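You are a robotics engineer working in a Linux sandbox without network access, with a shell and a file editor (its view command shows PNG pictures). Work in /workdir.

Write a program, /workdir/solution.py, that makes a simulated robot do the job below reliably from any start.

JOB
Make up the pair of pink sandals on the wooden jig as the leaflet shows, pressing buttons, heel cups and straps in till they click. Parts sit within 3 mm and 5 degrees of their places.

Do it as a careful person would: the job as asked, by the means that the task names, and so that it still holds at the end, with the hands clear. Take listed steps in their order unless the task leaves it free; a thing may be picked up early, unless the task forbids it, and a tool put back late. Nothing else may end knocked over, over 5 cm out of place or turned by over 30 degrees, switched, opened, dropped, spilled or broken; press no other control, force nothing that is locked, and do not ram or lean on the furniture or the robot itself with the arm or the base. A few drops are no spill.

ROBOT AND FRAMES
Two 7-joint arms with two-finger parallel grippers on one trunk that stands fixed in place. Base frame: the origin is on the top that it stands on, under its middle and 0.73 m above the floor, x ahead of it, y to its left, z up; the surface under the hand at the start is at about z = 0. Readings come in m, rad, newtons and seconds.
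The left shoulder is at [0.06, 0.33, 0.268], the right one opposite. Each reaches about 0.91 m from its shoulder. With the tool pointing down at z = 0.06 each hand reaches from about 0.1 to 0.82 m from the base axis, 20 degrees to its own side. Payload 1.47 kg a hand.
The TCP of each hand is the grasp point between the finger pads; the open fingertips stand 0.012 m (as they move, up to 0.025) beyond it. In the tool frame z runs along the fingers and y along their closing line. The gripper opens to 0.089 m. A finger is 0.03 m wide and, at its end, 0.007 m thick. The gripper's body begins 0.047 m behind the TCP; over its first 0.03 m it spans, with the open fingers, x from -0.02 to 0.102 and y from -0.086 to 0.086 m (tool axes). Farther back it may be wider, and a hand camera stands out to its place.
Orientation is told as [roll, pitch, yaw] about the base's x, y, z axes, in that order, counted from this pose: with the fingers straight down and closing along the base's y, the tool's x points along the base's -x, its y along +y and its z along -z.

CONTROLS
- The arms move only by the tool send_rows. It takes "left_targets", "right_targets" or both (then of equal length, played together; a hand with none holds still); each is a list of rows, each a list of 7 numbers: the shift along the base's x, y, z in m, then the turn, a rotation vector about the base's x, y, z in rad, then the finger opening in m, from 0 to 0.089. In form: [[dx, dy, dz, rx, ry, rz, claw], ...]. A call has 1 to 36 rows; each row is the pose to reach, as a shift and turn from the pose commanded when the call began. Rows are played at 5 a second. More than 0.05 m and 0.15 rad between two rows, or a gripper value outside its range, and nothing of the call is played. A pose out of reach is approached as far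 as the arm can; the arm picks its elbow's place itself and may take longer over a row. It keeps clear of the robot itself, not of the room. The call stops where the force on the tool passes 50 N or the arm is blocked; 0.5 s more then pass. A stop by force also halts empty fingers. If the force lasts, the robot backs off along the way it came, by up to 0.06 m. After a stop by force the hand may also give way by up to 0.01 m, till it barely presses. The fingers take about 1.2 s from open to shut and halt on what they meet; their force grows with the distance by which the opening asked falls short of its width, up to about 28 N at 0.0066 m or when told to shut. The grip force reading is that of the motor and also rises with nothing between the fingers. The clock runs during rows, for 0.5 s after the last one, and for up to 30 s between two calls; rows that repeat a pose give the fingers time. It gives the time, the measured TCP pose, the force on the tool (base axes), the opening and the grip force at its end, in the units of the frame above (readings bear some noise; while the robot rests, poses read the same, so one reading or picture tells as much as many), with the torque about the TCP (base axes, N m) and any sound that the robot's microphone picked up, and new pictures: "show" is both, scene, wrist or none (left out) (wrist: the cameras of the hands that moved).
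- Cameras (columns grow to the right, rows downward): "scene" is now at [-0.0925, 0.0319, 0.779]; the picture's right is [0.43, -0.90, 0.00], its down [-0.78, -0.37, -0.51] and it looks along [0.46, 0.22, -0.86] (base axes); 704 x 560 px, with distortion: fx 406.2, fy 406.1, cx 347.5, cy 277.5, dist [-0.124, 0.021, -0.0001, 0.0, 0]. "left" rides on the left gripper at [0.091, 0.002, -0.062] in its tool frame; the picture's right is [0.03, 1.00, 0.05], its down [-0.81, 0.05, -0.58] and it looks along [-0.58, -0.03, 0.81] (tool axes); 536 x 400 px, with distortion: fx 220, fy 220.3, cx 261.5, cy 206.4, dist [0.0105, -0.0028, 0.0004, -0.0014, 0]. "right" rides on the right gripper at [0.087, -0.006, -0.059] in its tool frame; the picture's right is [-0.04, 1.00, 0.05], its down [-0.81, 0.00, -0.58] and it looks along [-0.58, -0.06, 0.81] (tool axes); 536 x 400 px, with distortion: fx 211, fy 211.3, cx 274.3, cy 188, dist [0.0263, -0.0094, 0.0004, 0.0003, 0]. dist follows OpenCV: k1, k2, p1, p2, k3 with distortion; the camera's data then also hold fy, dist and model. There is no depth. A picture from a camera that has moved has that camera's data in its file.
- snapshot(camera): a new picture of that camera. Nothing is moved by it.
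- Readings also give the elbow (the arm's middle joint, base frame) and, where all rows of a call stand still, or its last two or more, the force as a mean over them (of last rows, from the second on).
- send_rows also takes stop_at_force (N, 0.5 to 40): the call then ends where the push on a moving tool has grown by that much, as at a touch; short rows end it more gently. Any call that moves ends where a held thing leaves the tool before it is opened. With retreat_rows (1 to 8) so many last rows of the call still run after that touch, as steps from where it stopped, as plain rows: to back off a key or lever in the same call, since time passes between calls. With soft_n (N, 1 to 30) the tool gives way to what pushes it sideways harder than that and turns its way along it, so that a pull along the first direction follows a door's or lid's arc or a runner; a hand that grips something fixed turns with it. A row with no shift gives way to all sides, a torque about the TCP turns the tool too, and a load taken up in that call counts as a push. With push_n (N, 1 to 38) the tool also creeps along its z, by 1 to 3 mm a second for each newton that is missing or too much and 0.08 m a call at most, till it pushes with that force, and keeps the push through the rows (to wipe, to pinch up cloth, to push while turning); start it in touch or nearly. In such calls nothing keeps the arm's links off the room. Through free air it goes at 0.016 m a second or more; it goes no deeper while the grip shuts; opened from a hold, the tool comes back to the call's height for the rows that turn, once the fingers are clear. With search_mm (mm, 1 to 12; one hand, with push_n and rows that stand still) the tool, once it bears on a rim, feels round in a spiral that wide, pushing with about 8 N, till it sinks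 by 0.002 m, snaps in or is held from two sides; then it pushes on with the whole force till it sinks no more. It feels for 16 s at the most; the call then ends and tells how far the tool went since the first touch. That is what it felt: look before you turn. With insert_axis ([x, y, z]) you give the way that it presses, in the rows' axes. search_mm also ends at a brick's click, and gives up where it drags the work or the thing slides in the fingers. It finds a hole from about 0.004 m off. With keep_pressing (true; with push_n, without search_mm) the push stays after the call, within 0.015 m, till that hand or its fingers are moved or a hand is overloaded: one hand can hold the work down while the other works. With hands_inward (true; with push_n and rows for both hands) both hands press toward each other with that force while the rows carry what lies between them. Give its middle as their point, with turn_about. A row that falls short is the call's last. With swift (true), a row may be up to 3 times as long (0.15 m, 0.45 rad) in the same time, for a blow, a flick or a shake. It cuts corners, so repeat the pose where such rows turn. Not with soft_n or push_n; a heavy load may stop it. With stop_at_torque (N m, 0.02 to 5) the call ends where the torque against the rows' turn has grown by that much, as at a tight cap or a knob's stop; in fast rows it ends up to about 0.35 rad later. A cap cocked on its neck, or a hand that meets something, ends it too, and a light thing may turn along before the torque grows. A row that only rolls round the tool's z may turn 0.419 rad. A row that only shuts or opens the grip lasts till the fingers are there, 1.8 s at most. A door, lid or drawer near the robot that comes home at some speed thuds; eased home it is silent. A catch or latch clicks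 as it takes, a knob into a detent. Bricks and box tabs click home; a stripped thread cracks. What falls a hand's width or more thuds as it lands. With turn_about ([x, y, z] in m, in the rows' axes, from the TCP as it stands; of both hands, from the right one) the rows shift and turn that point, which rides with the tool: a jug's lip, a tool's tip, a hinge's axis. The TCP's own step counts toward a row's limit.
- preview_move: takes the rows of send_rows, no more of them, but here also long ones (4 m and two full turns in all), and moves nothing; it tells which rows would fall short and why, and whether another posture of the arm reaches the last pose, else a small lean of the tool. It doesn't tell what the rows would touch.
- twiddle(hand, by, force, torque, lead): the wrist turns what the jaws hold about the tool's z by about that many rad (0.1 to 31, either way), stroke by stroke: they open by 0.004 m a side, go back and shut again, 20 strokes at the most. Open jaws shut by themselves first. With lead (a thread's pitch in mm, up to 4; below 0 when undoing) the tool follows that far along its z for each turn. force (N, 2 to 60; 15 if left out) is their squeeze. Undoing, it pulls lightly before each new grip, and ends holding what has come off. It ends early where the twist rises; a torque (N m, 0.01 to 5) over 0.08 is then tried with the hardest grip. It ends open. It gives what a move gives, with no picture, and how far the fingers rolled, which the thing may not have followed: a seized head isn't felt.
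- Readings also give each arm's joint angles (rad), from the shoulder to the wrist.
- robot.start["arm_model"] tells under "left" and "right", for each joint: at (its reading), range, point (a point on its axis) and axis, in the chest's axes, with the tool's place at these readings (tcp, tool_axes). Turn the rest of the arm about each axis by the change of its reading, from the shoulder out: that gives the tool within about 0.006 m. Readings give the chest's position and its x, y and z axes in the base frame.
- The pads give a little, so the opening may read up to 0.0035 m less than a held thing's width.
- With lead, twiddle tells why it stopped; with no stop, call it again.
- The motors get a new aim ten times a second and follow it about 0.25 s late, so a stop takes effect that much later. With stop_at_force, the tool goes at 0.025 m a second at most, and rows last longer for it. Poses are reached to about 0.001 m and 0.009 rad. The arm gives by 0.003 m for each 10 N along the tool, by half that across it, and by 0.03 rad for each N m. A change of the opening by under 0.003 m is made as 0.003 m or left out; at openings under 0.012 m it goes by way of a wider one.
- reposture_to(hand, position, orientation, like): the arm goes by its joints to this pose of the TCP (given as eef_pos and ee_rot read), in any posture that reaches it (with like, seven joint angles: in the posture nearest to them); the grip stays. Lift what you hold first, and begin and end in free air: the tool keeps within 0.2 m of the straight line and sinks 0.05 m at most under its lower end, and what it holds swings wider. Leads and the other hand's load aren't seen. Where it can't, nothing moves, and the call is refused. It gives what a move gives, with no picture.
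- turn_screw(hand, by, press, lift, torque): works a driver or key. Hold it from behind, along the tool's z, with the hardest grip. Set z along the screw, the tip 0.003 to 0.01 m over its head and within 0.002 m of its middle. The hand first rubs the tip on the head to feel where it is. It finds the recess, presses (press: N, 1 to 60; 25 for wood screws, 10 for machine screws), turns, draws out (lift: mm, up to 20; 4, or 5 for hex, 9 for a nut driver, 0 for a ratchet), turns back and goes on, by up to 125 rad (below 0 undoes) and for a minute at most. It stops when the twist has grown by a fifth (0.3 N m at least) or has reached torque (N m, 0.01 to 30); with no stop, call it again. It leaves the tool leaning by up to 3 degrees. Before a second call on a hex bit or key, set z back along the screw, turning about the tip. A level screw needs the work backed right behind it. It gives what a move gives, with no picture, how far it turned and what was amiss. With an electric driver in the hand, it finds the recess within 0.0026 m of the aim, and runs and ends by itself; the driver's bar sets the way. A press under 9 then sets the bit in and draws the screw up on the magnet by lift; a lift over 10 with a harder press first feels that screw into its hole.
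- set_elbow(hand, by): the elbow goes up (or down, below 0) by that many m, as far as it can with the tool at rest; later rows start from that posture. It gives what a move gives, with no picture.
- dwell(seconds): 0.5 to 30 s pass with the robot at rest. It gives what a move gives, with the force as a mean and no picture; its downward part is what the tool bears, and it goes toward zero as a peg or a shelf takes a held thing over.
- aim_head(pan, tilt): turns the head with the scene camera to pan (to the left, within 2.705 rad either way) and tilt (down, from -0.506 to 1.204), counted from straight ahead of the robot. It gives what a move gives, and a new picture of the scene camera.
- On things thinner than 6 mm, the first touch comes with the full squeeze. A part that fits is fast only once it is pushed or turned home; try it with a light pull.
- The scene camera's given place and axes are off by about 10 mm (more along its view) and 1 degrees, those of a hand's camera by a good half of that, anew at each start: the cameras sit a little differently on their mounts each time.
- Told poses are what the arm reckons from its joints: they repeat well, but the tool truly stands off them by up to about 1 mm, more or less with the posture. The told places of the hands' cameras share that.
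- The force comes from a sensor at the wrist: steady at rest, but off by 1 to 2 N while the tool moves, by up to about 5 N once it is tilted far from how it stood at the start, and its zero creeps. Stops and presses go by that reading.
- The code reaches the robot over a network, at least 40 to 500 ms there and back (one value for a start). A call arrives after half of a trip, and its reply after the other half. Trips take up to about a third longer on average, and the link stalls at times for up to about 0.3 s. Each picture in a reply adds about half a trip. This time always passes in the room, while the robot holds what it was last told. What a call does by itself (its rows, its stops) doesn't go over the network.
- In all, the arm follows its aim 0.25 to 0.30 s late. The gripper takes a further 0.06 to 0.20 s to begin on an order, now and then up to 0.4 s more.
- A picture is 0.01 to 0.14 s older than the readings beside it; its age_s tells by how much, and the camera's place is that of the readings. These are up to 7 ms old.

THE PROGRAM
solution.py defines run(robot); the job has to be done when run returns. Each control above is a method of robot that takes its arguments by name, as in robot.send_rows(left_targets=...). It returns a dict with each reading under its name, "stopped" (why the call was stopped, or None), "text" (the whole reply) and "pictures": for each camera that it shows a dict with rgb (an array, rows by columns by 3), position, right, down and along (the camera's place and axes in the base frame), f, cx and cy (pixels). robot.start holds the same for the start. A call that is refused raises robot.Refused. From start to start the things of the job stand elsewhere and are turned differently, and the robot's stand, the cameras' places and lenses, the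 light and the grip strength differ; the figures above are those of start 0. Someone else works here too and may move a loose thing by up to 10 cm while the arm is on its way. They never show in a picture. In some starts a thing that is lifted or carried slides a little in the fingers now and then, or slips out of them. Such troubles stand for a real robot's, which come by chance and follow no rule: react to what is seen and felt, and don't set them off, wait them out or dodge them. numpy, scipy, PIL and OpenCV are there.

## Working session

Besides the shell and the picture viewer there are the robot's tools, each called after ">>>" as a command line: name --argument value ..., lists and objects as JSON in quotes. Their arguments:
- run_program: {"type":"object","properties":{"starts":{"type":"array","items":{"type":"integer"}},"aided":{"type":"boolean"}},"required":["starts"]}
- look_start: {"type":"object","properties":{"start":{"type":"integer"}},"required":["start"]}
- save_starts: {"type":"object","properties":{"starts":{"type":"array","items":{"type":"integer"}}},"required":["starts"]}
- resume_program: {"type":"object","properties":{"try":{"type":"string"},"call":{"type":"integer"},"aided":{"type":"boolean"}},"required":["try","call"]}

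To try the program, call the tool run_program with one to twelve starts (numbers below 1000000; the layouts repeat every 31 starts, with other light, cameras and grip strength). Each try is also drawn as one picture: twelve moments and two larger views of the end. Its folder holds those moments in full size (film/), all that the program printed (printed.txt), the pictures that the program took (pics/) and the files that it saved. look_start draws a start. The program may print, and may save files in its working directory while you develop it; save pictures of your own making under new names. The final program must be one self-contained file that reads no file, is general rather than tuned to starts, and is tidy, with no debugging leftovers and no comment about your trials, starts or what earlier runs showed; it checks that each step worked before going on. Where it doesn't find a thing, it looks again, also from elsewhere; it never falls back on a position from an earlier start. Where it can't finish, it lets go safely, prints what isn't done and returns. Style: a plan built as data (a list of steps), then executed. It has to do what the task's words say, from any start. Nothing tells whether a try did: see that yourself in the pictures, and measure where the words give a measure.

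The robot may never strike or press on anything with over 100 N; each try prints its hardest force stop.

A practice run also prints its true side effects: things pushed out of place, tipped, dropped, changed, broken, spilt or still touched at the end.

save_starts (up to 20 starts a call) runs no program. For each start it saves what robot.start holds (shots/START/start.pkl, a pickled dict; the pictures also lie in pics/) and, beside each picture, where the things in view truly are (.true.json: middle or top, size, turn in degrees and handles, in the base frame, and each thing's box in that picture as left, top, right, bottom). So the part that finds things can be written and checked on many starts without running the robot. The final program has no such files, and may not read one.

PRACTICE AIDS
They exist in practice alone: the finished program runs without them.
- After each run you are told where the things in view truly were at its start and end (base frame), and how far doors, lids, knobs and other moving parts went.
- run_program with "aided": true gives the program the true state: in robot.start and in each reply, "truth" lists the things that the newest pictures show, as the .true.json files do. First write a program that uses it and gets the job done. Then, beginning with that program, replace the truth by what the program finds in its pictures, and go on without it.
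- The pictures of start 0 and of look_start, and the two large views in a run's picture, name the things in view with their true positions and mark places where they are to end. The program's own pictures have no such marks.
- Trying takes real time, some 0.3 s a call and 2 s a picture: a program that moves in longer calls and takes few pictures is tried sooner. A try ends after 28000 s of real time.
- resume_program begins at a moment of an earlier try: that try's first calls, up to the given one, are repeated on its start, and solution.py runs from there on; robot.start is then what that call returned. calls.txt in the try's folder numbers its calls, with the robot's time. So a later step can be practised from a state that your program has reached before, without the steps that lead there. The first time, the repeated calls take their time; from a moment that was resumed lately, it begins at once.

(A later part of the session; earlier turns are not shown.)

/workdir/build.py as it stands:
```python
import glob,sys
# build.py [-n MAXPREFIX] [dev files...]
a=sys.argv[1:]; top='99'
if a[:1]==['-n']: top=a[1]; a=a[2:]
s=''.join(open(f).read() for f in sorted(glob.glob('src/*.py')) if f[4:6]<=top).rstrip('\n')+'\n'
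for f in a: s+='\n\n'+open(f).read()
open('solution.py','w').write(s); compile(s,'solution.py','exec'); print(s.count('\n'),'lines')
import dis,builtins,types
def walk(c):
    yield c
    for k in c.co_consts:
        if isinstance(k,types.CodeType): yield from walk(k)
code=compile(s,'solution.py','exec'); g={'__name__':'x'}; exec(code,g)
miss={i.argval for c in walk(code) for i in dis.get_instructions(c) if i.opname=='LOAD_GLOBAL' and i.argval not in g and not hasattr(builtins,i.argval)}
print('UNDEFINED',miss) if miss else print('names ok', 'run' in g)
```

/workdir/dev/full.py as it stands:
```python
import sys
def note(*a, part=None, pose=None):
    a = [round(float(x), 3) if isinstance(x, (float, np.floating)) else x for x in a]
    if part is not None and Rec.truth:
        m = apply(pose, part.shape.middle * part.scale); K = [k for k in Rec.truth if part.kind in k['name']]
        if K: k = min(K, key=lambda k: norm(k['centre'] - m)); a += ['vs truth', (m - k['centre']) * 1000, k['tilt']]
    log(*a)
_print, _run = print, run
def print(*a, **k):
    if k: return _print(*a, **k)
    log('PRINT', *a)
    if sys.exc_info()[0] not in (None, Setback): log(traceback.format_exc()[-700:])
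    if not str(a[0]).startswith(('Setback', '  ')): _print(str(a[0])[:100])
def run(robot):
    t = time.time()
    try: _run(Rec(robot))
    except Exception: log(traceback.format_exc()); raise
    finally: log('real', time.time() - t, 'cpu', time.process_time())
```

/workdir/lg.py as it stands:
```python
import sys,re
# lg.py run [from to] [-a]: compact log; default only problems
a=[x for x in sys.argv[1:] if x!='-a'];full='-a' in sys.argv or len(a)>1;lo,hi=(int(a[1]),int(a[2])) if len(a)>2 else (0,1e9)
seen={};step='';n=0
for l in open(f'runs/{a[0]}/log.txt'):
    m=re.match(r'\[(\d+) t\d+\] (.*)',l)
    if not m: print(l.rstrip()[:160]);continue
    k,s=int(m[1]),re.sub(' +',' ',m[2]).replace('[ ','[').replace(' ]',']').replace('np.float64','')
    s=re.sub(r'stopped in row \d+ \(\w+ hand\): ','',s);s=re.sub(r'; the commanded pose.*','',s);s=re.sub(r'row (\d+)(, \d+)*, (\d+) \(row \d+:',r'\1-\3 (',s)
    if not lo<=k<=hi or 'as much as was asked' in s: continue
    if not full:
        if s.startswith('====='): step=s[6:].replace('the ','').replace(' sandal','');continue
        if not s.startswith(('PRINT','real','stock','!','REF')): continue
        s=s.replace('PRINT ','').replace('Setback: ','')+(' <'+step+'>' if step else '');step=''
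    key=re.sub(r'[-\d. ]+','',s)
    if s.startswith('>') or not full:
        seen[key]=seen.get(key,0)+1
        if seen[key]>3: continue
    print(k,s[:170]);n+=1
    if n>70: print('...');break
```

```bash
cd /workdir && cat src/70_work.py
```

```text
# ---------------------------------------------------------------- getting about and looking

# Places of a hand from which the whole bench is seen: bearing from the arm's stand (degrees), distance
# from it (m), the hand's turn against that bearing and its lean (degrees).
LOOKOUTS = {"right": [(50, .38, 320, 15), (15, .32, 250, 30), (20, .34, 170, 25), (30, .38, 100, 30), (25, .3, 35, 15)],
            "left": [(45, .4, 325, 10), (15, .42, 320, 20), (-20, .42, 290, 5), (20, .42, 220, 30),
                     (45, .36, 160, 25), (35, .4, 100, 20), (30, .36, 40, 15)]}
CRUISING_HEIGHT = 0.32
SQUEEZES = {"outsole": 11 * MM, "footbed": 6 * MM}  # these soles are soft: a harder grip would narrow their holes
# First guesses of how far a part has slid between the fingers, in mm along the tool's x and z.
SLIDES = (0, 0), (6, 0), (-6, 0), (12, 0), (-12, 0), (0, 5), (0, -5), (0, -10)


def cheapest_path(costs, first, last):
    """The cheapest chain of neighbouring cells from one cell of an array to another."""
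    cells = np.argwhere(np.ones_like(costs))
    a, b = KDTree(cells).query_pairs(1.8, output_type="ndarray").T
    steps = norm(cells[a] - cells[b], axis=1) * (costs.flat[a] + costs.flat[b])
    first, *path = (np.ravel_multi_index(cell, costs.shape) for cell in (first, last))
    before = sparse.csgraph.dijkstra(sparse.csr_matrix((steps, (a, b)), (costs.size,) * 2), False, first, True)[1]
    while path[-1] != first:
        path.append(before[path[-1]])
    return tuple(cells[path[::-1]].T)


class Hold:
    """A part in the fingers; grip is the tool's pose in the part's frame."""

    def __init__(self, arm, part, width):
        self.arm, self.part, self.width = arm, part, width
        self.origin, self.losses, self.soft = part.pose, arm.losses, part.kind in SQUEEZES and width > 0.01
        self.grip = self.anchor = inv(part.pose) @ arm.pose

    @property
    def kept(self):
        """Whether the fingers, as far as they can feel, still hold the part."""
        filled = self.soft or max(self.width - 5 * MM, 1.2 * MM) < self.arm.opening < self.width + 3 * MM
        return filled and self.arm.squeeze > 0.6 and self.arm.losses == self.losses

    def measure(self, view):
        """Finds in the hand's picture how the part sits in the fingers, where it may have slid."""
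        def fit(grip, x, z, slack):
            guess = view.tool @ frame((x * MM, 0, z * MM)) @ inv(grip)
            return Fit([view], part.shape, guess, scale, (*slack, 0.02 * (part.kind != "button"), 0),
                       screens=[apply(view.tool, view.hand.points)[view.hand.faces]], axes=view.tool[:3, :3])

        part = self.part
        if not self.kept:
            raise Setback(f"the {part.kind} has left the fingers")
        free, view.free = view.free, view.filled  # the part shows in front of the fingers, too
        scale = part.scale * (1 - self.soft * (1 - self.arm.opening / self.width) * self.anchor[:3, 1] ** 2)
        steady = fit(self.anchor, 0, 0, (.0007, .001, .0004, .01, .015))
        slid = max((fit(self.grip, *slide, (.003, .001, .002, .02, .08)) for slide in SLIDES), key=lambda f: f.score)
        pixels = [view.project(apply(pose, part.shape.skin * scale)) for pose in (steady.pose, slid.pose)]
        note("held", part.kind, steady.score, slid.score, gap(inv(view.tool) @ steady.pose, inv(self.anchor)) * 1000)
        if slid.score > max(steady.score + 0.12, FAINT) and np.median(norm(np.subtract(*pixels), axis=1)) > 2:
            note("! slid", part.kind, steady.score, slid.score, gap(inv(view.tool) @ slid.pose, inv(self.anchor)) * 1000)
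            self.anchor, steady = inv(slid.pose) @ view.tool, slid
        self.grip, part.pose = inv(steady.pose) @ view.tool, steady.pose
        view.free = free * ~cover(view, [part])

    def overhang(self, relief, pose):
        """How far over this pose the part has to stay for the hand to keep off what lies under it."""
        fingers, body = (apply(pose @ self.grip, points) for points in hand_points(self.width))
        return max(relief.sunk(fingers, SNUG), relief.sunk(body, SNUG) + 4 * MM)


class Scout:
    """Takes the hands safely about the bench, and finds things on it."""

    def __init__(self, robot):
        self.robot, self.arms = robot, [Arm(robot, name) for name in ("left", "right")]
        self.bench = self.hold = self.busy = None
        self.surveys = 0

    def route(self, arm, goal, joints):
        """Legs to the goal: the way of the joints, drawn in and lifted as the things on the bench demand."""
        count = int(max(abs(joints - arm.joints).max() / 0.08, norm(gap(goal, arm.pose)[:3]) / 0.016)) + 3
        curve = np.array([arm.pose] + [arm.chain(q)[0] for q in np.linspace(arm.joints, joints, count)[1:-1]] + [goal])
        if self.bench is None:
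            curve[:, 2, 3] = curve[:, 2, 3].clip(CRUISING_HEIGHT - 0.01)
            return [curve]
        part, points = None, np.vstack(hand_points(arm.opening) + hand_points(arm.claw))
        if self.hold:
            part = self.hold.part
            points = np.vstack([points, apply(inv(self.hold.grip), part.shape.skin[::5] * part.scale)])
        pulls, lifts = np.arange(-6, 16) * 0.016, np.arange(20) * 0.016
        poses = np.tile(curve[:, None, None], (1, len(pulls), len(lifts), 1, 1))
        inward = unit((arm.shoulder - poses[..., :3, 3] + 0.1 * poses[..., :3, 2]) * (1, 1, 0))
        poses[..., :3, 3] += inward * pulls[:, None, None] + Z * lifts[:, None]
        swept = points @ poses[:, :, 0, :3, :3].swapaxes(2, 3) + poses[:, :, :1, :3, 3]
        relief = Relief(self.bench, part)
        wide, near = (relief.sunk(swept, margin)[..., None] - lifts for margin in (WIDE, NEAR))
        costs = np.interp(wide, (-0.035, -0.012, 0.02), (1, 4, 12)) + np.interp(near, (-0.008, 0, 0.1), (0, 100, 900))
        costs += np.interp(arm.intrusion(swept), (-0.05, -0.008, 0.01), (0, 3, 200))[..., None]
        costs += (4 * arm.strain(poses)).clip(0, 300)
        if self.hold:
            costs += 15 * self.bench.hazards[*np.moveaxis(self.bench.grid.cells(poses[..., :3, 3]), -1, 0)]
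        path = cheapest_path(costs, (0, 6, 0), (count - 1, 6, 0))
        return np.split(poses[path], np.flatnonzero(wide[path][:-1] > -0.015) + 1)

    def follow(self, arm, goal, joints):
        """Takes the route to the goal if the arm can follow it; tells whether it could."""
        if joints is None:
            return False
        legs = self.route(arm, goal, joints)
        if not arm.can_follow(*legs):
            return False
        if not arm.move(*legs, pace=0.03 if self.hold else 0.045):
            raise Setback(arm.stopped)
        return True

    def travel(self, arm, goal):
        """Brings a hand to the goal; where that takes another posture, the arm changes it high over the bench."""
        joints = arm.posture(goal)
        if joints is None:
            raise Setback(f"a pose is beyond the {arm.name} arm's reach")
        if not self.follow(arm, goal, joints):
            here, there = (arm.aloft(pose, CRUISING_HEIGHT + 0.02) for pose in (arm.pose, goal))
            posture = arm.solve(there, joints)
            if posture is None or not self.follow(arm, here, arm.solve(here, arm.joints)):
                raise Setback(f"the {arm.name} arm finds no way up")
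            arm.swing(there, posture)
            if not self.follow(arm, goal, joints):
                raise Setback(f"the {arm.name} arm finds no way down")

    def park(self, arm):
        """Takes a hand up and aside, but no farther from the jig than the other hand needs."""
        side = np.sign(arm.shoulder[1])
        aside = 0.75 - side * (arm.shoulder - self.bench.jig.middle)[1] if self.bench else 0
        roll = (bearing(-arm.pose[:3, 0]) - bearing(arm.pose[:3, 3] - arm.shoulder)) / DEG % 360
        heading = side * np.interp(aside, (0, 0.26), (0, 45))
        self.travel(arm, arm.lookout(heading, 0.36, np.clip(roll, 50, 310), 0, CRUISING_HEIGHT))

    def go(self, arm, goal):
        """Brings a hand to the goal, with the other one out of the way."""
        if self.busy is not arm:
            self.park(self.arms[arm is self.arms[0]])
            self.busy = arm
        self.travel(arm, goal)

    def look_at(self, place, distance, count):
        """Pictures of a place from different sides."""
        relief, hand, options, views = Relief(self.bench), np.vstack(hand_points(WIDE_OPEN)), [], []
        for arm, yaw, lean in itertools.product(self.arms, np.arange(0, 360, 30) * DEG, np.array([35, 15, -10]) * DEG):
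            tool = arm.facing(place, distance, yaw, lean)
            eye = apply(tool, arm.mount[:3, 3])
            clear = relief.sunk(apply(tool, hand), WIDE) < -0.02 and arm.intrusion(apply(tool, hand)) < -0.04
            if clear and arm.strain(tool) < 0.55 and relief.sunk(np.linspace(eye, place, 30)[:20], NEAR) < 0:
                options.append((arm, tool, unit(eye - place)))
        while options and len(views) < count:
            efforts = [arm.strain(tool) + 0.3 * norm(gap(tool, arm.pose)) + 0.7 * (arm is not self.busy) + tool[2, 2]
                       for arm, tool, _ in options]
            arm, tool, side = options.pop(np.argmin(efforts))
            try:
                self.go(arm, tool)
            except Setback:
                continue
            arm.move(claw=WIDE_OPEN)
            views.append(arm.look())
            options = [option for option in options if option[2] @ side < np.cos(30 * DEG)]
        return views

    def survey(self):
        """Looks over the whole bench, calibrates the cameras and takes stock."""
        views, aside = [], (0, 12, -12)[self.surveys % 3]
        self.surveys += 1
        for arm in self.arms[::-1]:
            for heading, *rest in LOOKOUTS[arm.name]:
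                self.go(arm, arm.lookout(heading + aside, *rest, CRUISING_HEIGHT))
                arm.move(claw=WIDE_OPEN)
                views.append(arm.look())
        self.take_in(views)
        places = [part.middle for part in self.bench.parts if part.kind in UPPERS or part.score < 0.65]
        places = np.array(places + [self.bench.jig.middle])
        while len(places):
            near = norm(places - places[places[:, 1].argmax()], axis=1) < 0.16
            views += self.look_at(places[near].mean(0), 0.23, 2)
            places = places[~near]
        self.take_in(views)

    def take_in(self, views):
        spots = calibrate(self.arms, views)
        fitted = [part for part in self.bench.parts if part.seat] if self.bench else []
        bench = Bench(self.bench.jig if fitted else find_jig(views, *WORK_AREA, spots), fitted)
        bench.take_stock(views, *WORK_AREA)
        bench.chart(views, spots, self.arms)
        self.bench = bench
        note("stock", bench.table, bench.scale * 175, bench.missing, [(p.kind, round(p.score, 2)) for p in bench.parts if p.score < .6])

    def seek(self, part):
        """Looks for a part that isn't where it was thought to be, first around that place."""
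        if part in self.bench.parts:
            self.bench.parts.remove(part)
        place, views = np.r_[part.middle[:2], self.bench.table + 0.015], []
        for distance, reach in ((0.22, 0.2), (0.34, 0.4)):
            views += self.look_at(place, distance, 3)
            if len(views) > 1:
                self.bench.take_stock(views, place[:2] - reach, place[:2] + reach)
            if (part.kind, part.side) not in self.bench.missing:
                return


# ---------------------------------------------------------------- the work

Seat = namedtuple("Seat", "kind sandal base place")  # the place is in mm, in the frame of the base

# How high over its seat, in mm, each kind of part first meets it.
LEADS = {"outsole": PIN_HEIGHT, "midsole": 28, "footbed": 15.3, "button": 6.5, **dict.fromkeys(UPPERS, TAB_DEPTH)}
# The offsets, in mm, at which a part is offered to its seat till it goes in.
FEELERS = (0, 0), (-1, 0), (1, 0), (0, -1), (0, 1), (-2.2, 0), (2.2, 0)
# How each snapping part is pressed: the fingers' opening and the spot between their tips, in mm.
PRESSES = {"button": (0, (0, 0, 9.7)), "heel cup": (34, (13, 0, 31.8)),
           **{kind: (0, (0, 0, strap["top"])) for kind, strap in STRAPS.items()}}


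class Maker(Scout):
    """Fits the parts."""

    def __init__(self, robot):
        super().__init__(robot)
        self.mishaps, self.strays, self.offers, self.silences = [], [], Counter(), Counter()

    def astray(self, part, news):
        """A setback after which the part has to be looked for."""
        self.strays.append(part)
        return Setback(f"the {part.kind} {news}")

    def base(self, seat):
        return next(part for part in self.bench.parts + [self.bench.jig]
                    if part.kind == seat.base and part.side in (0, seat.sandal))

    def pose_of(self, seat):
        return self.base(seat).pose @ frame(np.multiply(seat.place, (1, seat.sandal, 1)) * MM * self.bench.scale)

    def misfit(self, part, seat):
        """How far a part's farthest point is off the seat; sideways, where the jig leaves play, it counts half."""
        points = part.shape.solid * part.scale
        return min(norm((apply(pose, points) - apply(self.pose_of(seat), points)) * (.5, .5, 1), axis=1).max()
                   for pose in twins(part, part.pose, 15))

    def choose(self, seat):
        """A loose part for the seat: one that lies on the jig, or else the one farthest toward its side."""
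        for last in (False, True):
            loose = [part for part in self.bench.parts
                     if part.kind == seat.kind and part.side in (0, seat.sandal) and not part.seat]
            if loose:
                return max(loose, key=lambda part: (self.bench.on_jig(part), part.middle[1] * seat.sandal))
            if not last:
                self.survey()
        raise Setback(f"no loose {seat.kind} is to be seen")

    def place(self, seat):
        """Brings a part onto its seat."""
        part = self.choose(seat)
        for _ in range(5):
            if self.misfit(part, seat) < 3 * MM:
                part.seat = seat
                return
            transfer = Planner(self.bench, self.arms, part, self.mishaps).transfer(self.pose_of(seat))
            if transfer is None:
                raise self.astray(part, "seems to leave no room for the fingers")
            note("transfer", part.kind, transfer.arm.name, transfer.final, transfer.cost, part.middle, transfer.target[:3, 3], transfer.width,
                 np.arccos(-(transfer.pose @ transfer.grip)[2, 2]) / DEG, np.arccos(-(transfer.target @ transfer.grip)[2, 2] * .9999999) / DEG)
            self.mishaps.append((transfer.arm, transfer.pose @ transfer.grip))
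            self.pick(part, transfer)
            self.mishaps.pop()
            if transfer.final:
                self.insert(seat, inv(self.pose_of(seat)) @ transfer.target)
                return
            self.set_down(transfer.target)
        raise Setback(f"the {part.kind} didn't come to lie as needed")

    def verify(self, arm, part, least, slack=1):
        """Checks in a new picture that the part is about where it is thought to be, and measures it."""
        if not self.bench.confirm([arm.look()], part, least, slack):
            raise self.astray(part, "wasn't where it was expected")

    def pick(self, part, transfer):
        arm, part.pose = transfer.arm, transfer.pose
        arm.claw = min(transfer.width + 0.03, WIDE_OPEN) if transfer.width > 0.021 else WIDE_OPEN
        self.go(arm, raised(part.pose @ transfer.grip, HOVER))
        self.verify(arm, part, LIKELY)
        tool = part.pose @ transfer.grip
        if not arm.can_follow(tool):
            raise Setback(f"the {arm.name} arm can't get down to the {part.kind}")
        arm.move(claw=transfer.width + 2 * PLAY)
        arm.move(raised(tool, HOVER), raised(tool, 0.02), pace=0.02)
        arm.move(tool, pace=0.005, stop_at_force=6)
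        note("down", gap(arm.pose, tool) * 1000, arm.force)
        if norm(gap(arm.pose, tool)[:3]) > 3 * MM:
            raise self.astray(part, "or something beside it stopped the fingers")
        arm.move(claw=transfer.width - SQUEEZES.get(part.kind, 8 * MM))
        arm.move()
        note("grip", transfer.width * 1000, arm.opening * 1000, arm.force)
        self.hold = Hold(arm, part, transfer.width)
        if not self.hold.kept:
            raise Setback(f"the fingers didn't close on the {part.kind}")
        self.carry(raised(arm.pose, 0.012), pace=0.006)
        self.carry(raised(tool, 0.035))
        self.hold.measure(arm.look())

    def carry(self, *legs, pace=0.015):
        if not self.hold.arm.move(*legs, pace=pace):
            raise Setback(self.hold.arm.stopped)

    def release(self):
        """Opens the fingers, lifts them off and notes where the part was left."""
        hold, arm, self.hold = self.hold, self.hold.arm, None
        hold.part.pose = arm.pose @ inv(hold.grip)
        arm.move(arm.pose)
        arm.move(claw=hold.width + 2 * PLAY)
        arm.move(raised(arm.pose, 0.012), raised(arm.pose, 0.05), pace=0.012, rest=1)

    def set_down(self, pose):
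        """Puts the held part down on the bare top in this pose."""
        hold, arm = self.hold, self.hold.arm
        self.go(arm, raised(pose @ hold.grip, 0.035))
        hold.measure(arm.look())
        tool, lowest = pose @ hold.grip, max(hold.overhang(Relief(self.bench, hold.part), pose), -2 * MM)
        self.carry(raised(tool, lowest + 0.009))
        arm.move(raised(tool, lowest), pace=0.0015, stop_at_force=3)
        note("set", lowest * 1000, gap(arm.pose, tool) * 1000, arm.force)
        self.release()
        hold.part.pose = pose
        self.verify(arm, hold.part, LIKELY)

    def over(self, seat, twist, height, aside=(0, 0)):
        """The tool's pose that holds the part over the seat; twist is the part's pose against the seat's own."""
        return raised(self.pose_of(seat) @ frame(np.r_[aside, 0] * MM) @ twist @ self.hold.grip, height)

    def sight(self, seat, twist):
        """Measures the seat past the held part; a sole hides it, so it is looked at from both sides."""
        hold, arm, base, views = self.hold, self.hold.arm, self.base(seat), []
        asides = [self.over(seat, twist, 0.06, (0, 80 * side * seat.sandal)) for side in SIDES]
        for tool in asides if seat.kind in SOLES else [self.over(seat, twist, 0.033)]:
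            if arm.posture(tool) is not None:
                self.go(arm, tool)
                views.append(arm.look())
                hold.measure(views[-1])
        bare = base.seat and not any(part.seat and self.base(part.seat) is base for part in self.bench.parts)
        if not self.bench.confirm(views, base, FAINT, 0.4) and bare:
            raise self.astray(base, "isn't to be seen on its seat")

    def offer(self, seat, twist, aside):
        """Lowers the held part toward the seat, a little aside of it; tells whether it went in."""
        hold, arm, part = self.hold, self.hold.arm, self.hold.part
        lead, sole = LEADS[part.kind] * MM * part.scale, part.kind in SOLES
        start = self.over(seat, twist, lead + 0.004)
        self.carry(at_height(start, max(arm.pose[2, 3], start[2, 3])), start)
        hold.measure(view := arm.look())
        if not sole:
            self.bench.confirm([view], self.base(seat), LIKELY, 0.2)
        lowest = max(-MM if sole else 1.5 * MM, hold.overhang(Relief(self.bench, part), self.pose_of(seat) @ twist))
        if lowest > lead - 3.5 * MM:
            raise Setback(f"the {part.kind} has slid too deep between the fingers")
        arm.settle(nudged(self.over(seat, twist, lead + 0.0025, aside), arm.yielding(-Z)))
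        feet, height = np.array([(x * MM * sole, 0, 0) for x, _ in DOWELS]), lead
        for _ in range(3):
            through = arm.shift(Z * (self.over(seat, twist, lowest)[2, 3] - arm.pose[2, 3]), pace=0.002,
                                stop_at_force=4 if hold.soft else 7)
            if sole:
                hold.measure(arm.look())
            before, height = height, apply(inv(self.pose_of(seat)) @ arm.pose @ inv(hold.grip), feet)[:, 2].max()
            note("push", part.kind, lowest * 1000, height * 1000, gap(arm.pose, self.over(seat, twist, 0))[:3] * 1000, arm.force)
            if through or not lowest + 2.2 * MM < height < before - MM:
                break
        return height < max(lowest + 2.2 * MM, lead - 6 * MM) or not hold.kept

    def insert(self, seat, twist):
        """Sets the held part on the seat, and checks it there."""
        arm, part, clicks = self.hold.arm, self.hold.part, self.hold.arm.clicks
        self.sight(seat, twist)
        for number in range(len(FEELERS)):
            self.offers[seat] += number > 0
            aside = FEELERS[self.offers[seat] % len(FEELERS) if number else 0]
            if self.offer(seat, twist, aside) or arm.clicks > clicks:
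                break
            note("! miss", part.kind, aside)
        else:
            raise Setback(f"the {part.kind} didn't go onto its seat")
        self.release()
        part.clicked = arm.clicks > clicks
        self.verify(arm, part, FAINT, 3)
        note("seated", self.misfit(part, seat) * 1000, gap(part.pose, self.pose_of(seat) @ twist) * 1000)
        if self.misfit(part, seat) > (3 if part.kind in SOLES else 4.5) * MM:
            raise self.astray(part, "doesn't sit on its seat")
        part.seat = seat

    def press(self, seat):
        """Presses the part on the seat with the fingertips, harder and harder, till it clicks."""
        part, (opening, spot) = self.bench.on(seat), PRESSES[seat.kind]
        opening, spot = opening * MM * part.scale, np.array(spot) * MM * part.scale
        options = [(arm, pose @ frame(spot + Z * fingertip(opening), rot(Z * yaw) @ DOWN))
                   for arm in self.arms for pose in twins(part, self.pose_of(seat)) for yaw in (0, np.pi)]
        arm, touch = min(options, key=lambda option: norm(gap(option[1], option[0].pose)) + option[0].strain(option[1]))
        arm.claw = opening
        self.go(arm, raised(touch, 0.015))
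        arm.move(claw=opening, rest=2)
        arm.settle(raised(touch, 0.005))
        zero, clicks = arm.force[2], arm.clicks
        for way, force in ((touch[2, 3] + MM - arm.pose[2, 3], 32), (0, 38), (0, 43)):
            if arm.clicks == clicks:
                arm.shift(Z * way, max(force + zero - arm.force[2], 0), pace=0.007)
                note("press", gap(arm.pose, touch)[:3] * 1000, arm.force - Z * zero)
        self.silences[seat] += arm.clicks == clicks and arm.pose[2, 3] < touch[2, 3] + MM
        part.clicked = arm.clicks > clicks or self.silences[seat] > 2
        if not arm.move(raised(touch, 0.002), raised(touch, 0.02)):
            arm.move(raised(touch, 0.02))
        if not part.clicked:
            raise self.astray(part, "didn't click")
        part.pose = min(twins(part, self.pose_of(seat)), key=lambda pose: norm(pose - part.pose))

    def put_back(self):
        if self.hold and self.hold.kept:
            self.set_down(self.hold.origin)

    def let_go(self):
        """Frees the working hand, with anything that it still holds lowered till it touches."""
        arm = self.busy
        if self.hold:
            if self.hold.kept:
                arm.move(at_height(arm.pose, self.bench.table + 0.03), pace=0.004, stop_at_force=3)
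            self.strays.append(self.hold.part)
            self.release()
        elif arm and arm.pose[2, 3] < 0.07:
            arm.move(raised(arm.pose, 0.05), pace=0.015)

    def seek_strays(self):
        while self.strays:
            self.seek(self.strays.pop())
```

```bash
cd /workdir && python build.py dev/rec.py dev/full.py && df -h . | tail -1
```

```text
1875 lines
names ok True
/dev/vda        252G  7.2G   75G   9% /
```

>>> run_program --starts '[102,103,104]' --aided true

```text
start 102: the program ran to its end; ended at 1974 s after 1443 calls; force stops 0; side effects: sa pad1 r on the floor; picture: runs/032_start102/film.png
truly, at the start (base frame, m): left black outsole middle [0.299, 0.581, 0.011], turned -4.0 degrees; left cork midsole middle [0.237, 0.675, 0.0], turned -14.0 degrees; left cream footbed middle [0.409, 0.782, -0.002], turned 0.0 degrees; right black outsole middle [0.338, 0.217, 0.011], turned -8.0 degrees; right cork midsole middle [0.296, 0.092, 0.0], turned -1.0 degrees; right cream footbed middle [0.281, 0.008, -0.002], turned -18.0 degrees; teal cushion button middle [0.232, 0.381, -0.002], turned -136.0 degrees; teal cushion button middle [0.141, 0.491, -0.002], turned 3.0 degrees; pink heel cup middle [0.711, 0.641, 0.013], turned -81.0 degrees; pink buckle strap middle [0.616, 0.615, 0.002], turned 165.0 degrees; pink flower strap middle [0.635, 0.774, 0.003], turned 25.0 degrees; teal cushion button middle [0.172, 0.37, -0.002], turned 144.0 degrees; teal cushion button middle [0.177, 0.304, -0.002], turned -39.0 degrees; pink heel cup middle [0.474, 0.182, 0.018], turned -8.0 degrees; pink buckle strap middle [0.619, 0.065, 0.002], turned -69.0 degrees; pink flower strap middle [0.457, 0.016, 0.018],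 turned -8.0 degrees
truly, at the end (base frame, m): left black outsole middle [0.428, 0.444, 0.024], turned -8.0 degrees; left cork midsole middle [0.428, 0.445, 0.022], turned -8.0 degrees; left cream footbed middle [0.429, 0.444, 0.033], turned -8.0 degrees; right black outsole middle [0.414, 0.33, 0.024], turned -8.0 degrees; right cork midsole middle [0.413, 0.329, 0.022], turned -8.0 degrees; right cream footbed middle [0.413, 0.33, 0.033], turned -8.0 degrees; teal cushion button middle [0.372, 0.453, 0.042], turned 6.0 degrees; teal cushion button middle [0.358, 0.337, 0.042], turned -115.0 degrees; pink heel cup middle [0.474, 0.182, 0.018], turned -8.0 degrees; pink buckle strap middle [0.619, 0.065, 0.002], turned -69.0 degrees; pink flower strap middle [0.457, 0.016, 0.018], turned -8.0 degrees; finisher leaflet middle [0.548, -0.422, 0.118], turned -98.0 degrees; yellow sanding drum middle [0.307, -0.221, 0.007], turned -43.0 degrees; brass burnishing disc middle [0.417, -0.19, 0.001], turned -71.0 degrees; steel flange middle [0.242, -0.321, -0.002], turned -128.0 degrees; blue spacer middle [0.409, -0.124, 0.0], turned -83.0 degrees
Not done: place the button of the right sandal; press the button of the right sandal; place the heel

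start 103: the program ran to its end; ended at 1123 s after 860 calls; force stops 1, the hardest at 63 N; side effects: none; picture: runs/032_start103/film.png
truly, at the start (base frame, m): left black outsole middle [0.36, 0.487, 0.016], turned -6.0 degrees; left cork midsole middle [0.244, 0.034, 0.005], turned 6.0 degrees; left cream footbed middle [0.469, 0.684, 0.003], turned 5.0 degrees; right black outsole middle [0.31, 0.14, 0.016], turned -11.0 degrees; right cork midsole middle [0.374, 0.581, 0.005], turned -11.0 degrees; right cream footbed middle [0.294, -0.104, 0.003], turned -12.0 degrees; teal cushion button middle [0.275, 0.389, 0.003], turned 74.0 degrees; teal cushion button middle [0.201, 0.461, 0.003], turned -115.0 degrees; pink heel cup middle [0.557, 0.476, 0.023], turned -10.0 degrees; pink buckle strap middle [0.577, 0.555, 0.029], turned -10.0 degrees; pink flower strap middle [0.676, 0.631, 0.008], turned -137.0 degrees; teal cushion button middle [0.201, 0.365, 0.003], turned -123.0 degrees; teal cushion button middle [0.162, 0.303, 0.003], turned -161.0 degrees; pink heel cup middle [0.649, -0.06, 0.019], turned -84.0 degrees; pink buckle strap middle [0.48, 0.013, 0.029], turned -10.0 degrees; pink flower strap middle [0.648, -0.141, 0.008], turned -10.0 degrees
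truly, at the end (base frame, m): left black outsole middle [0.454, 0.357, 0.03], turned -9.0 degrees; left cork midsole middle [0.454, 0.357, 0.028], turned -9.0 degrees; left cream footbed middle [0.455, 0.357, 0.039], turned -9.0 degrees; right black outsole middle [0.433, 0.241, 0.03], turned -11.0 degrees; right cork midsole middle [0.433, 0.241, 0.028], turned -11.0 degrees; right cream footbed middle [0.433, 0.241, 0.039], turned -10.0 degrees; teal cushion button middle [0.472, 0.355, 0.048], turned -153.0 degrees; teal cushion button middle [0.398, 0.367, 0.048], turned 100.0 degrees; pink heel cup middle [0.399, 0.366, 0.056], turned -9.0 degrees; pink buckle strap middle [0.448, 0.361, 0.062], turned -9.0 degrees; pink flower strap middle [0.495, 0.35, 0.056], turned 171.0 degrees; teal cushion button middle [0.45, 0.238, 0.048], turned 90.0 degrees; pink heel cup middle [0.376, 0.251, 0.056], turned -10.0 degrees; pink buckle strap middle [0.425, 0.24, 0.062], turned -11.0 degrees; pink flower strap middle [0.473, 0.234, 0.056], turned -10.0 degrees; finisher leaflet middle [0.536, -0.515, 0.14], turned -100.0 degrees
Both sandals are made up.

start 104: the program ran to its end; ended at 1306 s after 829 calls; force stops 0; side effects: none; picture: runs/032_start104/film.png
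truly, at the start (base frame, m): left black outsole middle [0.379, 0.204, 0.012], turned 167.0 degrees; left cork midsole middle [0.448, 0.626, 0.0], turned -10.0 degrees; left cream footbed middle [0.525, 0.767, -0.002], turned -126.0 degrees; right black outsole middle [0.441, 0.533, 0.012], turned 160.0 degrees; right cork midsole middle [0.283, 0.064, 0.0], turned -11.0 degrees; right cream footbed middle [0.186, -0.026, -0.002], turned -22.0 degrees; teal cushion button middle [0.337, 0.424, -0.002], turned -136.0 degrees; teal cushion button middle [0.203, 0.441, -0.002], turned -18.0 degrees; pink heel cup middle [0.596, 0.515, 0.02], turned -13.0 degrees; pink buckle strap middle [0.664, 0.773, 0.003], turned -93.0 degrees; pink flower strap middle [0.64, 0.689, 0.019], turned -13.0 degrees; teal cushion button middle [0.286, 0.505, -0.002], turned 49.0 degrees; pink heel cup middle [0.628, 0.037, 0.015], turned -24.0 degrees; pink buckle strap middle [0.501, 0.061, 0.025], turned -13.0 degrees; pink flower strap middle [0.649, -0.08, 0.004], turned -52.0 degrees; blue spacer middle [0.41, -0.133, 0.001], turned -117.0 degrees
truly, at the end (base frame, m): left black outsole middle [0.49, 0.408, 0.027], turned -12.0 degrees; left cork midsole middle [0.49, 0.408, 0.024], turned -12.0 degrees; left cream footbed middle [0.489, 0.408, 0.036], turned -12.0 degrees; right black outsole middle [0.463, 0.287, 0.027], turned -12.0 degrees; right cork midsole middle [0.463, 0.287, 0.024], turned -12.0 degrees; right cream footbed middle [0.463, 0.287, 0.036], turned -12.0 degrees; teal cushion button middle [0.508, 0.404, 0.046], turned 170.0 degrees; pink heel cup middle [0.431, 0.422, 0.054], turned -13.0 degrees; pink buckle strap middle [0.483, 0.413, 0.06],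 turned -12.0 degrees; pink flower strap middle [0.532, 0.399, 0.054], turned -12.0 degrees; teal cushion button middle [0.431, 0.421, 0.046], turned 128.0 degrees; teal cushion button middle [0.404, 0.3, 0.046], turned 143.0 degrees; pink heel cup middle [0.404, 0.299, 0.054], turned -12.0 degrees; pink buckle strap middle [0.455, 0.286, 0.06], turned -12.0 degrees; pink flower strap middle [0.506, 0.279, 0.054], turned 169.0 degrees; finisher leaflet middle [0.536, -0.469, 0.121], turned -103.0 degrees
Both sandals are made up.
```

```bash
cd /workdir && for s in 102 103 104; do echo == $s; python lg.py 032_start$s; done; grep -l Error runs/032*/log.txt
```

```text
== 102
52 stock -0.007 169.482 Counter() [] <place outsole of left>
89 stock -0.006 169.102 Counter() [('flower strap', (0.59))]
144 ! slid outsole 0.366 0.551 [1.01 1.67 1.37 -22.57 -31.05 24.77] <place outsole of right>
385 the held thing left the tool <place button of right>
455 ! miss button (0, 0) <place button of right>
463 ! miss button (-1, 0)
536 stock -0.006 169.102 Counter({('button', 0): 1}) [] <place button of right>
573 stock -0.006 169.102 Counter({('button', 0): 1}) []
573 no loose button is to be seen
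626 stock -0.006 169.102 Counter({('button', 0): 1}) [('flower strap', (0.57))] <place button of right>
671 stock -0.006 169.102 Counter({('button', 0): 1}) []
671 no loose button is to be seen
724 stock -0.006 169.102 Counter({('button', 0): 1}) [] <place button of right>
769 stock -0.006 169.102 Counter({('button', 0): 1}) []
769 no loose button is to be seen
822 stock -0.006 169.102 Counter({('button', 0): 1}) [('heel cup', (0.58))] <place button of right>
912 stock -0.006 169.102 Counter({('button', 0): 1}) [('flower strap', (0.58))] <place button of right>
949 stock -0.006 169.102 Counter({('button', 0): 1}) [('flower strap', (0.59))]
1002 stock -0.006 169.102 Counter({('button', 0): 1}) [] <place button of right>
1100 stock -0.006 169.102 Counter({('button', 0): 1}) [('heel cup', (0.6))] <place button of right>
1198 stock -0.006 169.102 Counter({('button', 0): 1}) [('flower strap', (0.59))] <place button of right>
1394 stock -0.006 169.102 Counter({('button', 0): 1}) [('heel cup', (0.59))] <place button of right>
1443 Not done: place the button of the right sandal; press the button of the right sandal; place the heel cup of the left sandal; press the heel cup of the left sandal; place 
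1443 real 1976.2653889656067 cpu 418.603193201
== 103
52 stock -0.002 171.925 Counter() [] <place outsole of left>
88 stock -0.001 171.799 Counter() [('buckle strap', (0.6))]
120 the outsole doesn't sit on its seat <place outsole of left>
273 ! miss footbed (0, 0) <place footbed of right>
382 the button or something beside it stopped the fingers <place button of right>
416 the force on the tool passed its limit at 63 N (the readings are from after the stop) <place button of right>
425 the button wasn't where it was expected
446 the left arm finds no way down <place button of right>
650 ! miss heel cup (0, 0) <place heel cup of right>
860 Both sandals are made up. <press flower strap of right>
860 real 1289.3773367404938 cpu 124.951382644
== 104
52 stock -0.007 182.245 Counter() [('buckle strap', (0.59))] <place outsole of left>
94 stock -0.007 181.906 Counter() []
120 the outsole wasn't where it was expected <place outsole of left>
230 the held thing left the tool <place midsole of right>
829 Both sandals are made up. <press flower strap of right>
829 real 1359.3874084949493 cpu 97.840381175
```

```bash
cd /workdir && python lg.py 032_start102 360 470; echo; python lg.py 032_start103 360 450
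```

```text
363 confirm button 0.859 27 [0.02 0.45 -0.48 4.64 -1.73 0.] vs truth [0.19 1.23 2.38] 0
363 seated 3.106 [-0.49 0.28 3.06 0.54 -3.3 0.09]
363 ===== press the button of the left sandal
368  > heard: snap
368 press [-0.41 0. -0.77] [0.5 0.5 29.1]
369 ===== place the button of the right sandal
369 transfer button right False 3.571 [0.18 0.3 -0.] [0.38 0.21 -0.01] 0.022 29.799 30.0
374 confirm button 0.854 32 [0.4 0.83 0.01 0.14 0.24 0.] vs truth [-0.32 -0.01 0.53] 0
378 down [-0.32 -0.12 0.46 4.64 2.6 -0.88] [-0.1 -0.1 -0.3]
380 grip 22.225 22.0 [0. 0.1 -0.2]
383 held button 0.843 0.864 [0.06 0. 0.01 -1.16 -1.94 0.]
385  > heard: thud | the held thing left the tool
385 PRINT Setback: the held thing left the tool
386  > heard: thud
387  > heard: thud
414 ===== place the button of the right sandal
414 transfer button left False 3.557 [0.17 0.37 -0.] [0.43 0.57 -0.01] 0.022 29.575 30.0
417 confirm button 0.902 30 [-0. 0.33 0.05 -0.37 1.2 0.] vs truth [-0.47 -0.28 0.53] 0
421 down [0.23 0.17 -0.03 1.59 -0.5 -1.65] [-0.5 0.3 -1.]
423 grip 22.225 22.4 [-0.4 0.4 -0.6]
426 held button 0.888 0.923 [0.04 -0.09 -0.01 0.25 -3.15 -0.]
429 held button 0.89 0.927 [-0.01 -0.11 -0.05 -0.3 -4.39 0.]
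431 set -2.0 [0.53 0.08 0.09 1.79 2.59 -4.24] [0.5 -0.4 -0.6]
435 confirm button 0.945 30 [-0.6 -0.22 0.06 -1.54 0.34 0.] vs truth [0.22 0.18 0.46] 0
435 transfer button left True 1.189 [0.43 0.57 -0.] [0.36 0.34 0.04] 0.022 0.09 0.364
438 confirm button 0.817 26 [0.28 -0.16 -0.01 0.32 0.11 0.] vs truth [0.5 0.02 0.45] 0
442 down [-0.22 0.25 0.28 -2.85 -2.68 3.13] [-0.1 -0.1 -0.2]
444 grip 22.225 22.4 [-0.1 -0.1 0.1]
447 held button 0.76 0.863 [-0.19 -0.09 -0.13 -0. -3.5 -0.]
450 held button 0.937 0.967 [-0.14 -0.14 -0.1 -0.12 -3.49 0.]
450 confirm footbed 0.922 231 [-0.32 0.1 0. 0. -0.01 -3.6] vs truth [-0.05 0.02 0.2] 0
452 held button 0.876 0.936 [-0.1 -0.12 -0.1 -0.14 -3.95 0.]
452 confirm footbed 0.884 222 [-0.34 0.42 0.02 -0. -0.01 0.02] vs truth [-0.39 0.44 0.22] 0
454 push button 1.5 4.651 [0.35 -0.19 4.65] [0.1 -0.2 0.]
455 push button 1.5 4.65 [0.25 -0.19 4.65] [-0.4 -0.4 0.5]
455 ! miss button (0, 0)
457 held button 0.894 0.948 [-0.08 -0.1 -0.09 -0.08 -3.94 0.]
457 confirm footbed 0.866 219 [0.2 -0.3 0.03 -0. -0.01 0.49] vs truth [-0.19 0.14 0.25] 0
462 push button 1.5 4.92 [-0.64 1.25 4.92] [-0.5 0. 0.4]
463 push button 1.5 4.918 [-0.74 0.95 4.92] [-0.2 -0.4 0.5]
463 ! miss button (-1, 0)
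465 held button 0.849 0.924 [-0.07 -0.1 -0.09 -0.2 -4.17 -0.]
465 confirm footbed 0.881 219 [0.02 0.07 0.02 -0. -0.01 0.] vs truth [-0.17 0.21 0.27] 0
470 push button 1.5 1.697 [0.84 -1. 1.7] [0. -1. 0.]

360 push button 1.5 1.873 [0.15 0.27 1.86] [-0.4 -0.1 0.8]
364 confirm button 0.907 33 [-0.67 -0.14 0.3 3.63 1.51 0.] vs truth [0.28 -0.76 0.97] 0
364 seated 2.204 [-0.49 0.09 2.17 1.85 0.39 0.86]
364 ===== press the button of the left sandal
372  > heard: snap
372 press [-0.48 0.86 0.08] [2.1 1. 28.2]
373 ===== place the button of the right sandal
373 transfer button right False 4.069 [0.16 0.3 0.] [0.4 0.12 -0.] 0.023 30.211 30.0
378 confirm button 0.887 38 [-0.15 0.27 0.04 0.16 0.77 0.] vs truth [-0.9 -0.36 0.5] 0
381  > right hand out of reach, approached as far as the arm can: row 2 (row 2: the arm would meet the robot's body; short by 0.012 m and 0.0 rad)
382  > right hand out of reach, approached as far as the arm can: row 1 (row 1: the arm would meet the robot's body; short by 0.005 m and 0.0 rad)
382 down [0.55 -0.14 59.04 -0.24 -1.62 4.15] [-2. -0.7 0.7]
382 PRINT Setback: the button or something beside it stopped the fingers
400 ===== place the button of the right sandal
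400 transfer button left False 4.205 [0.16 0.3 0.] [0.4 0.12 -0.] 0.023 30.115 30.0
403 confirm button 0.866 36 [-0.08 0.91 0.14 0.82 1.93 -0.] vs truth [-0.88 0.31 0.37] 0
407 down [0.07 -0.18 0.96 0.99 1.13 -1.19] [-1.7 -0.5 -0.2]
409 grip 22.579 22.4 [-1.7 -0.6 -0.1]
411  > left hand out of reach, approached as far as the arm can: row 1 (row 1: the arm would meet the robot's body; short by 0.011 m and 0.0 rad)
412 held button 0.798 0.927 [-0.09 -0.18 -0.11 -0.2 -6.62 -0.]
415 held button 0.638 0.903 [-2.8 -0.03 -0.81 -0.29 6.45 0.]
416  > the force on the tool passed its limit at 63 N (the readings are from after the stop)
416 PRINT Setback: the force on the tool passed its limit at 63 N (the readings are from after the stop)
419 held button 0.291 0.906 [-2.75 -0.07 -0.76 -0.22 10.22 -0.]
420  > left hand out of reach, approached as far as the arm can: row 1 (row 1: the arm would meet the robot's body; short by 0.013 m and 0.0 rad)
421  > left hand out of reach, approached as far as the arm can: row 4 (row 4: the arm would meet the robot's body; short by 0.004 m and 0.0 rad)
421 set -0.991 [0.98 1.06 33.66 -0.99 -5.09 2.23] [-2.3 -0.5 -0.3]
425 confirm button 0.356 34 [0.49 2.33 0.01 -0.27 -0.2 0.] vs truth [-7.39 2.64 0.39] 180
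425 PRINT Setback: the button wasn't where it was expected
441 ===== place the button of the right sandal
441 transfer button left False 8.85 [0.17 0.3 0.] [0.38 0.49 0.01] 0.023 59.835 30.0
442  > left hand would fall short: row 23 (row 23: the arm would meet the robot's body; short by 0.008 m and 0.017 rad; no clear posture reaches the last pose from here; it d
446  > left hand would fall short: row 9 (row 9: the arm would meet the robot's body; short by 0.006 m and 0.017 rad; no clear posture reaches the last pose from here; it doe
446 PRINT Setback: the left arm finds no way down
446 ===== place the button of the right sandal
446 transfer button right False 9.184 [0.17 0.3 0.] [0.31 0.14 0.01] 0.023 59.681 30.0
```

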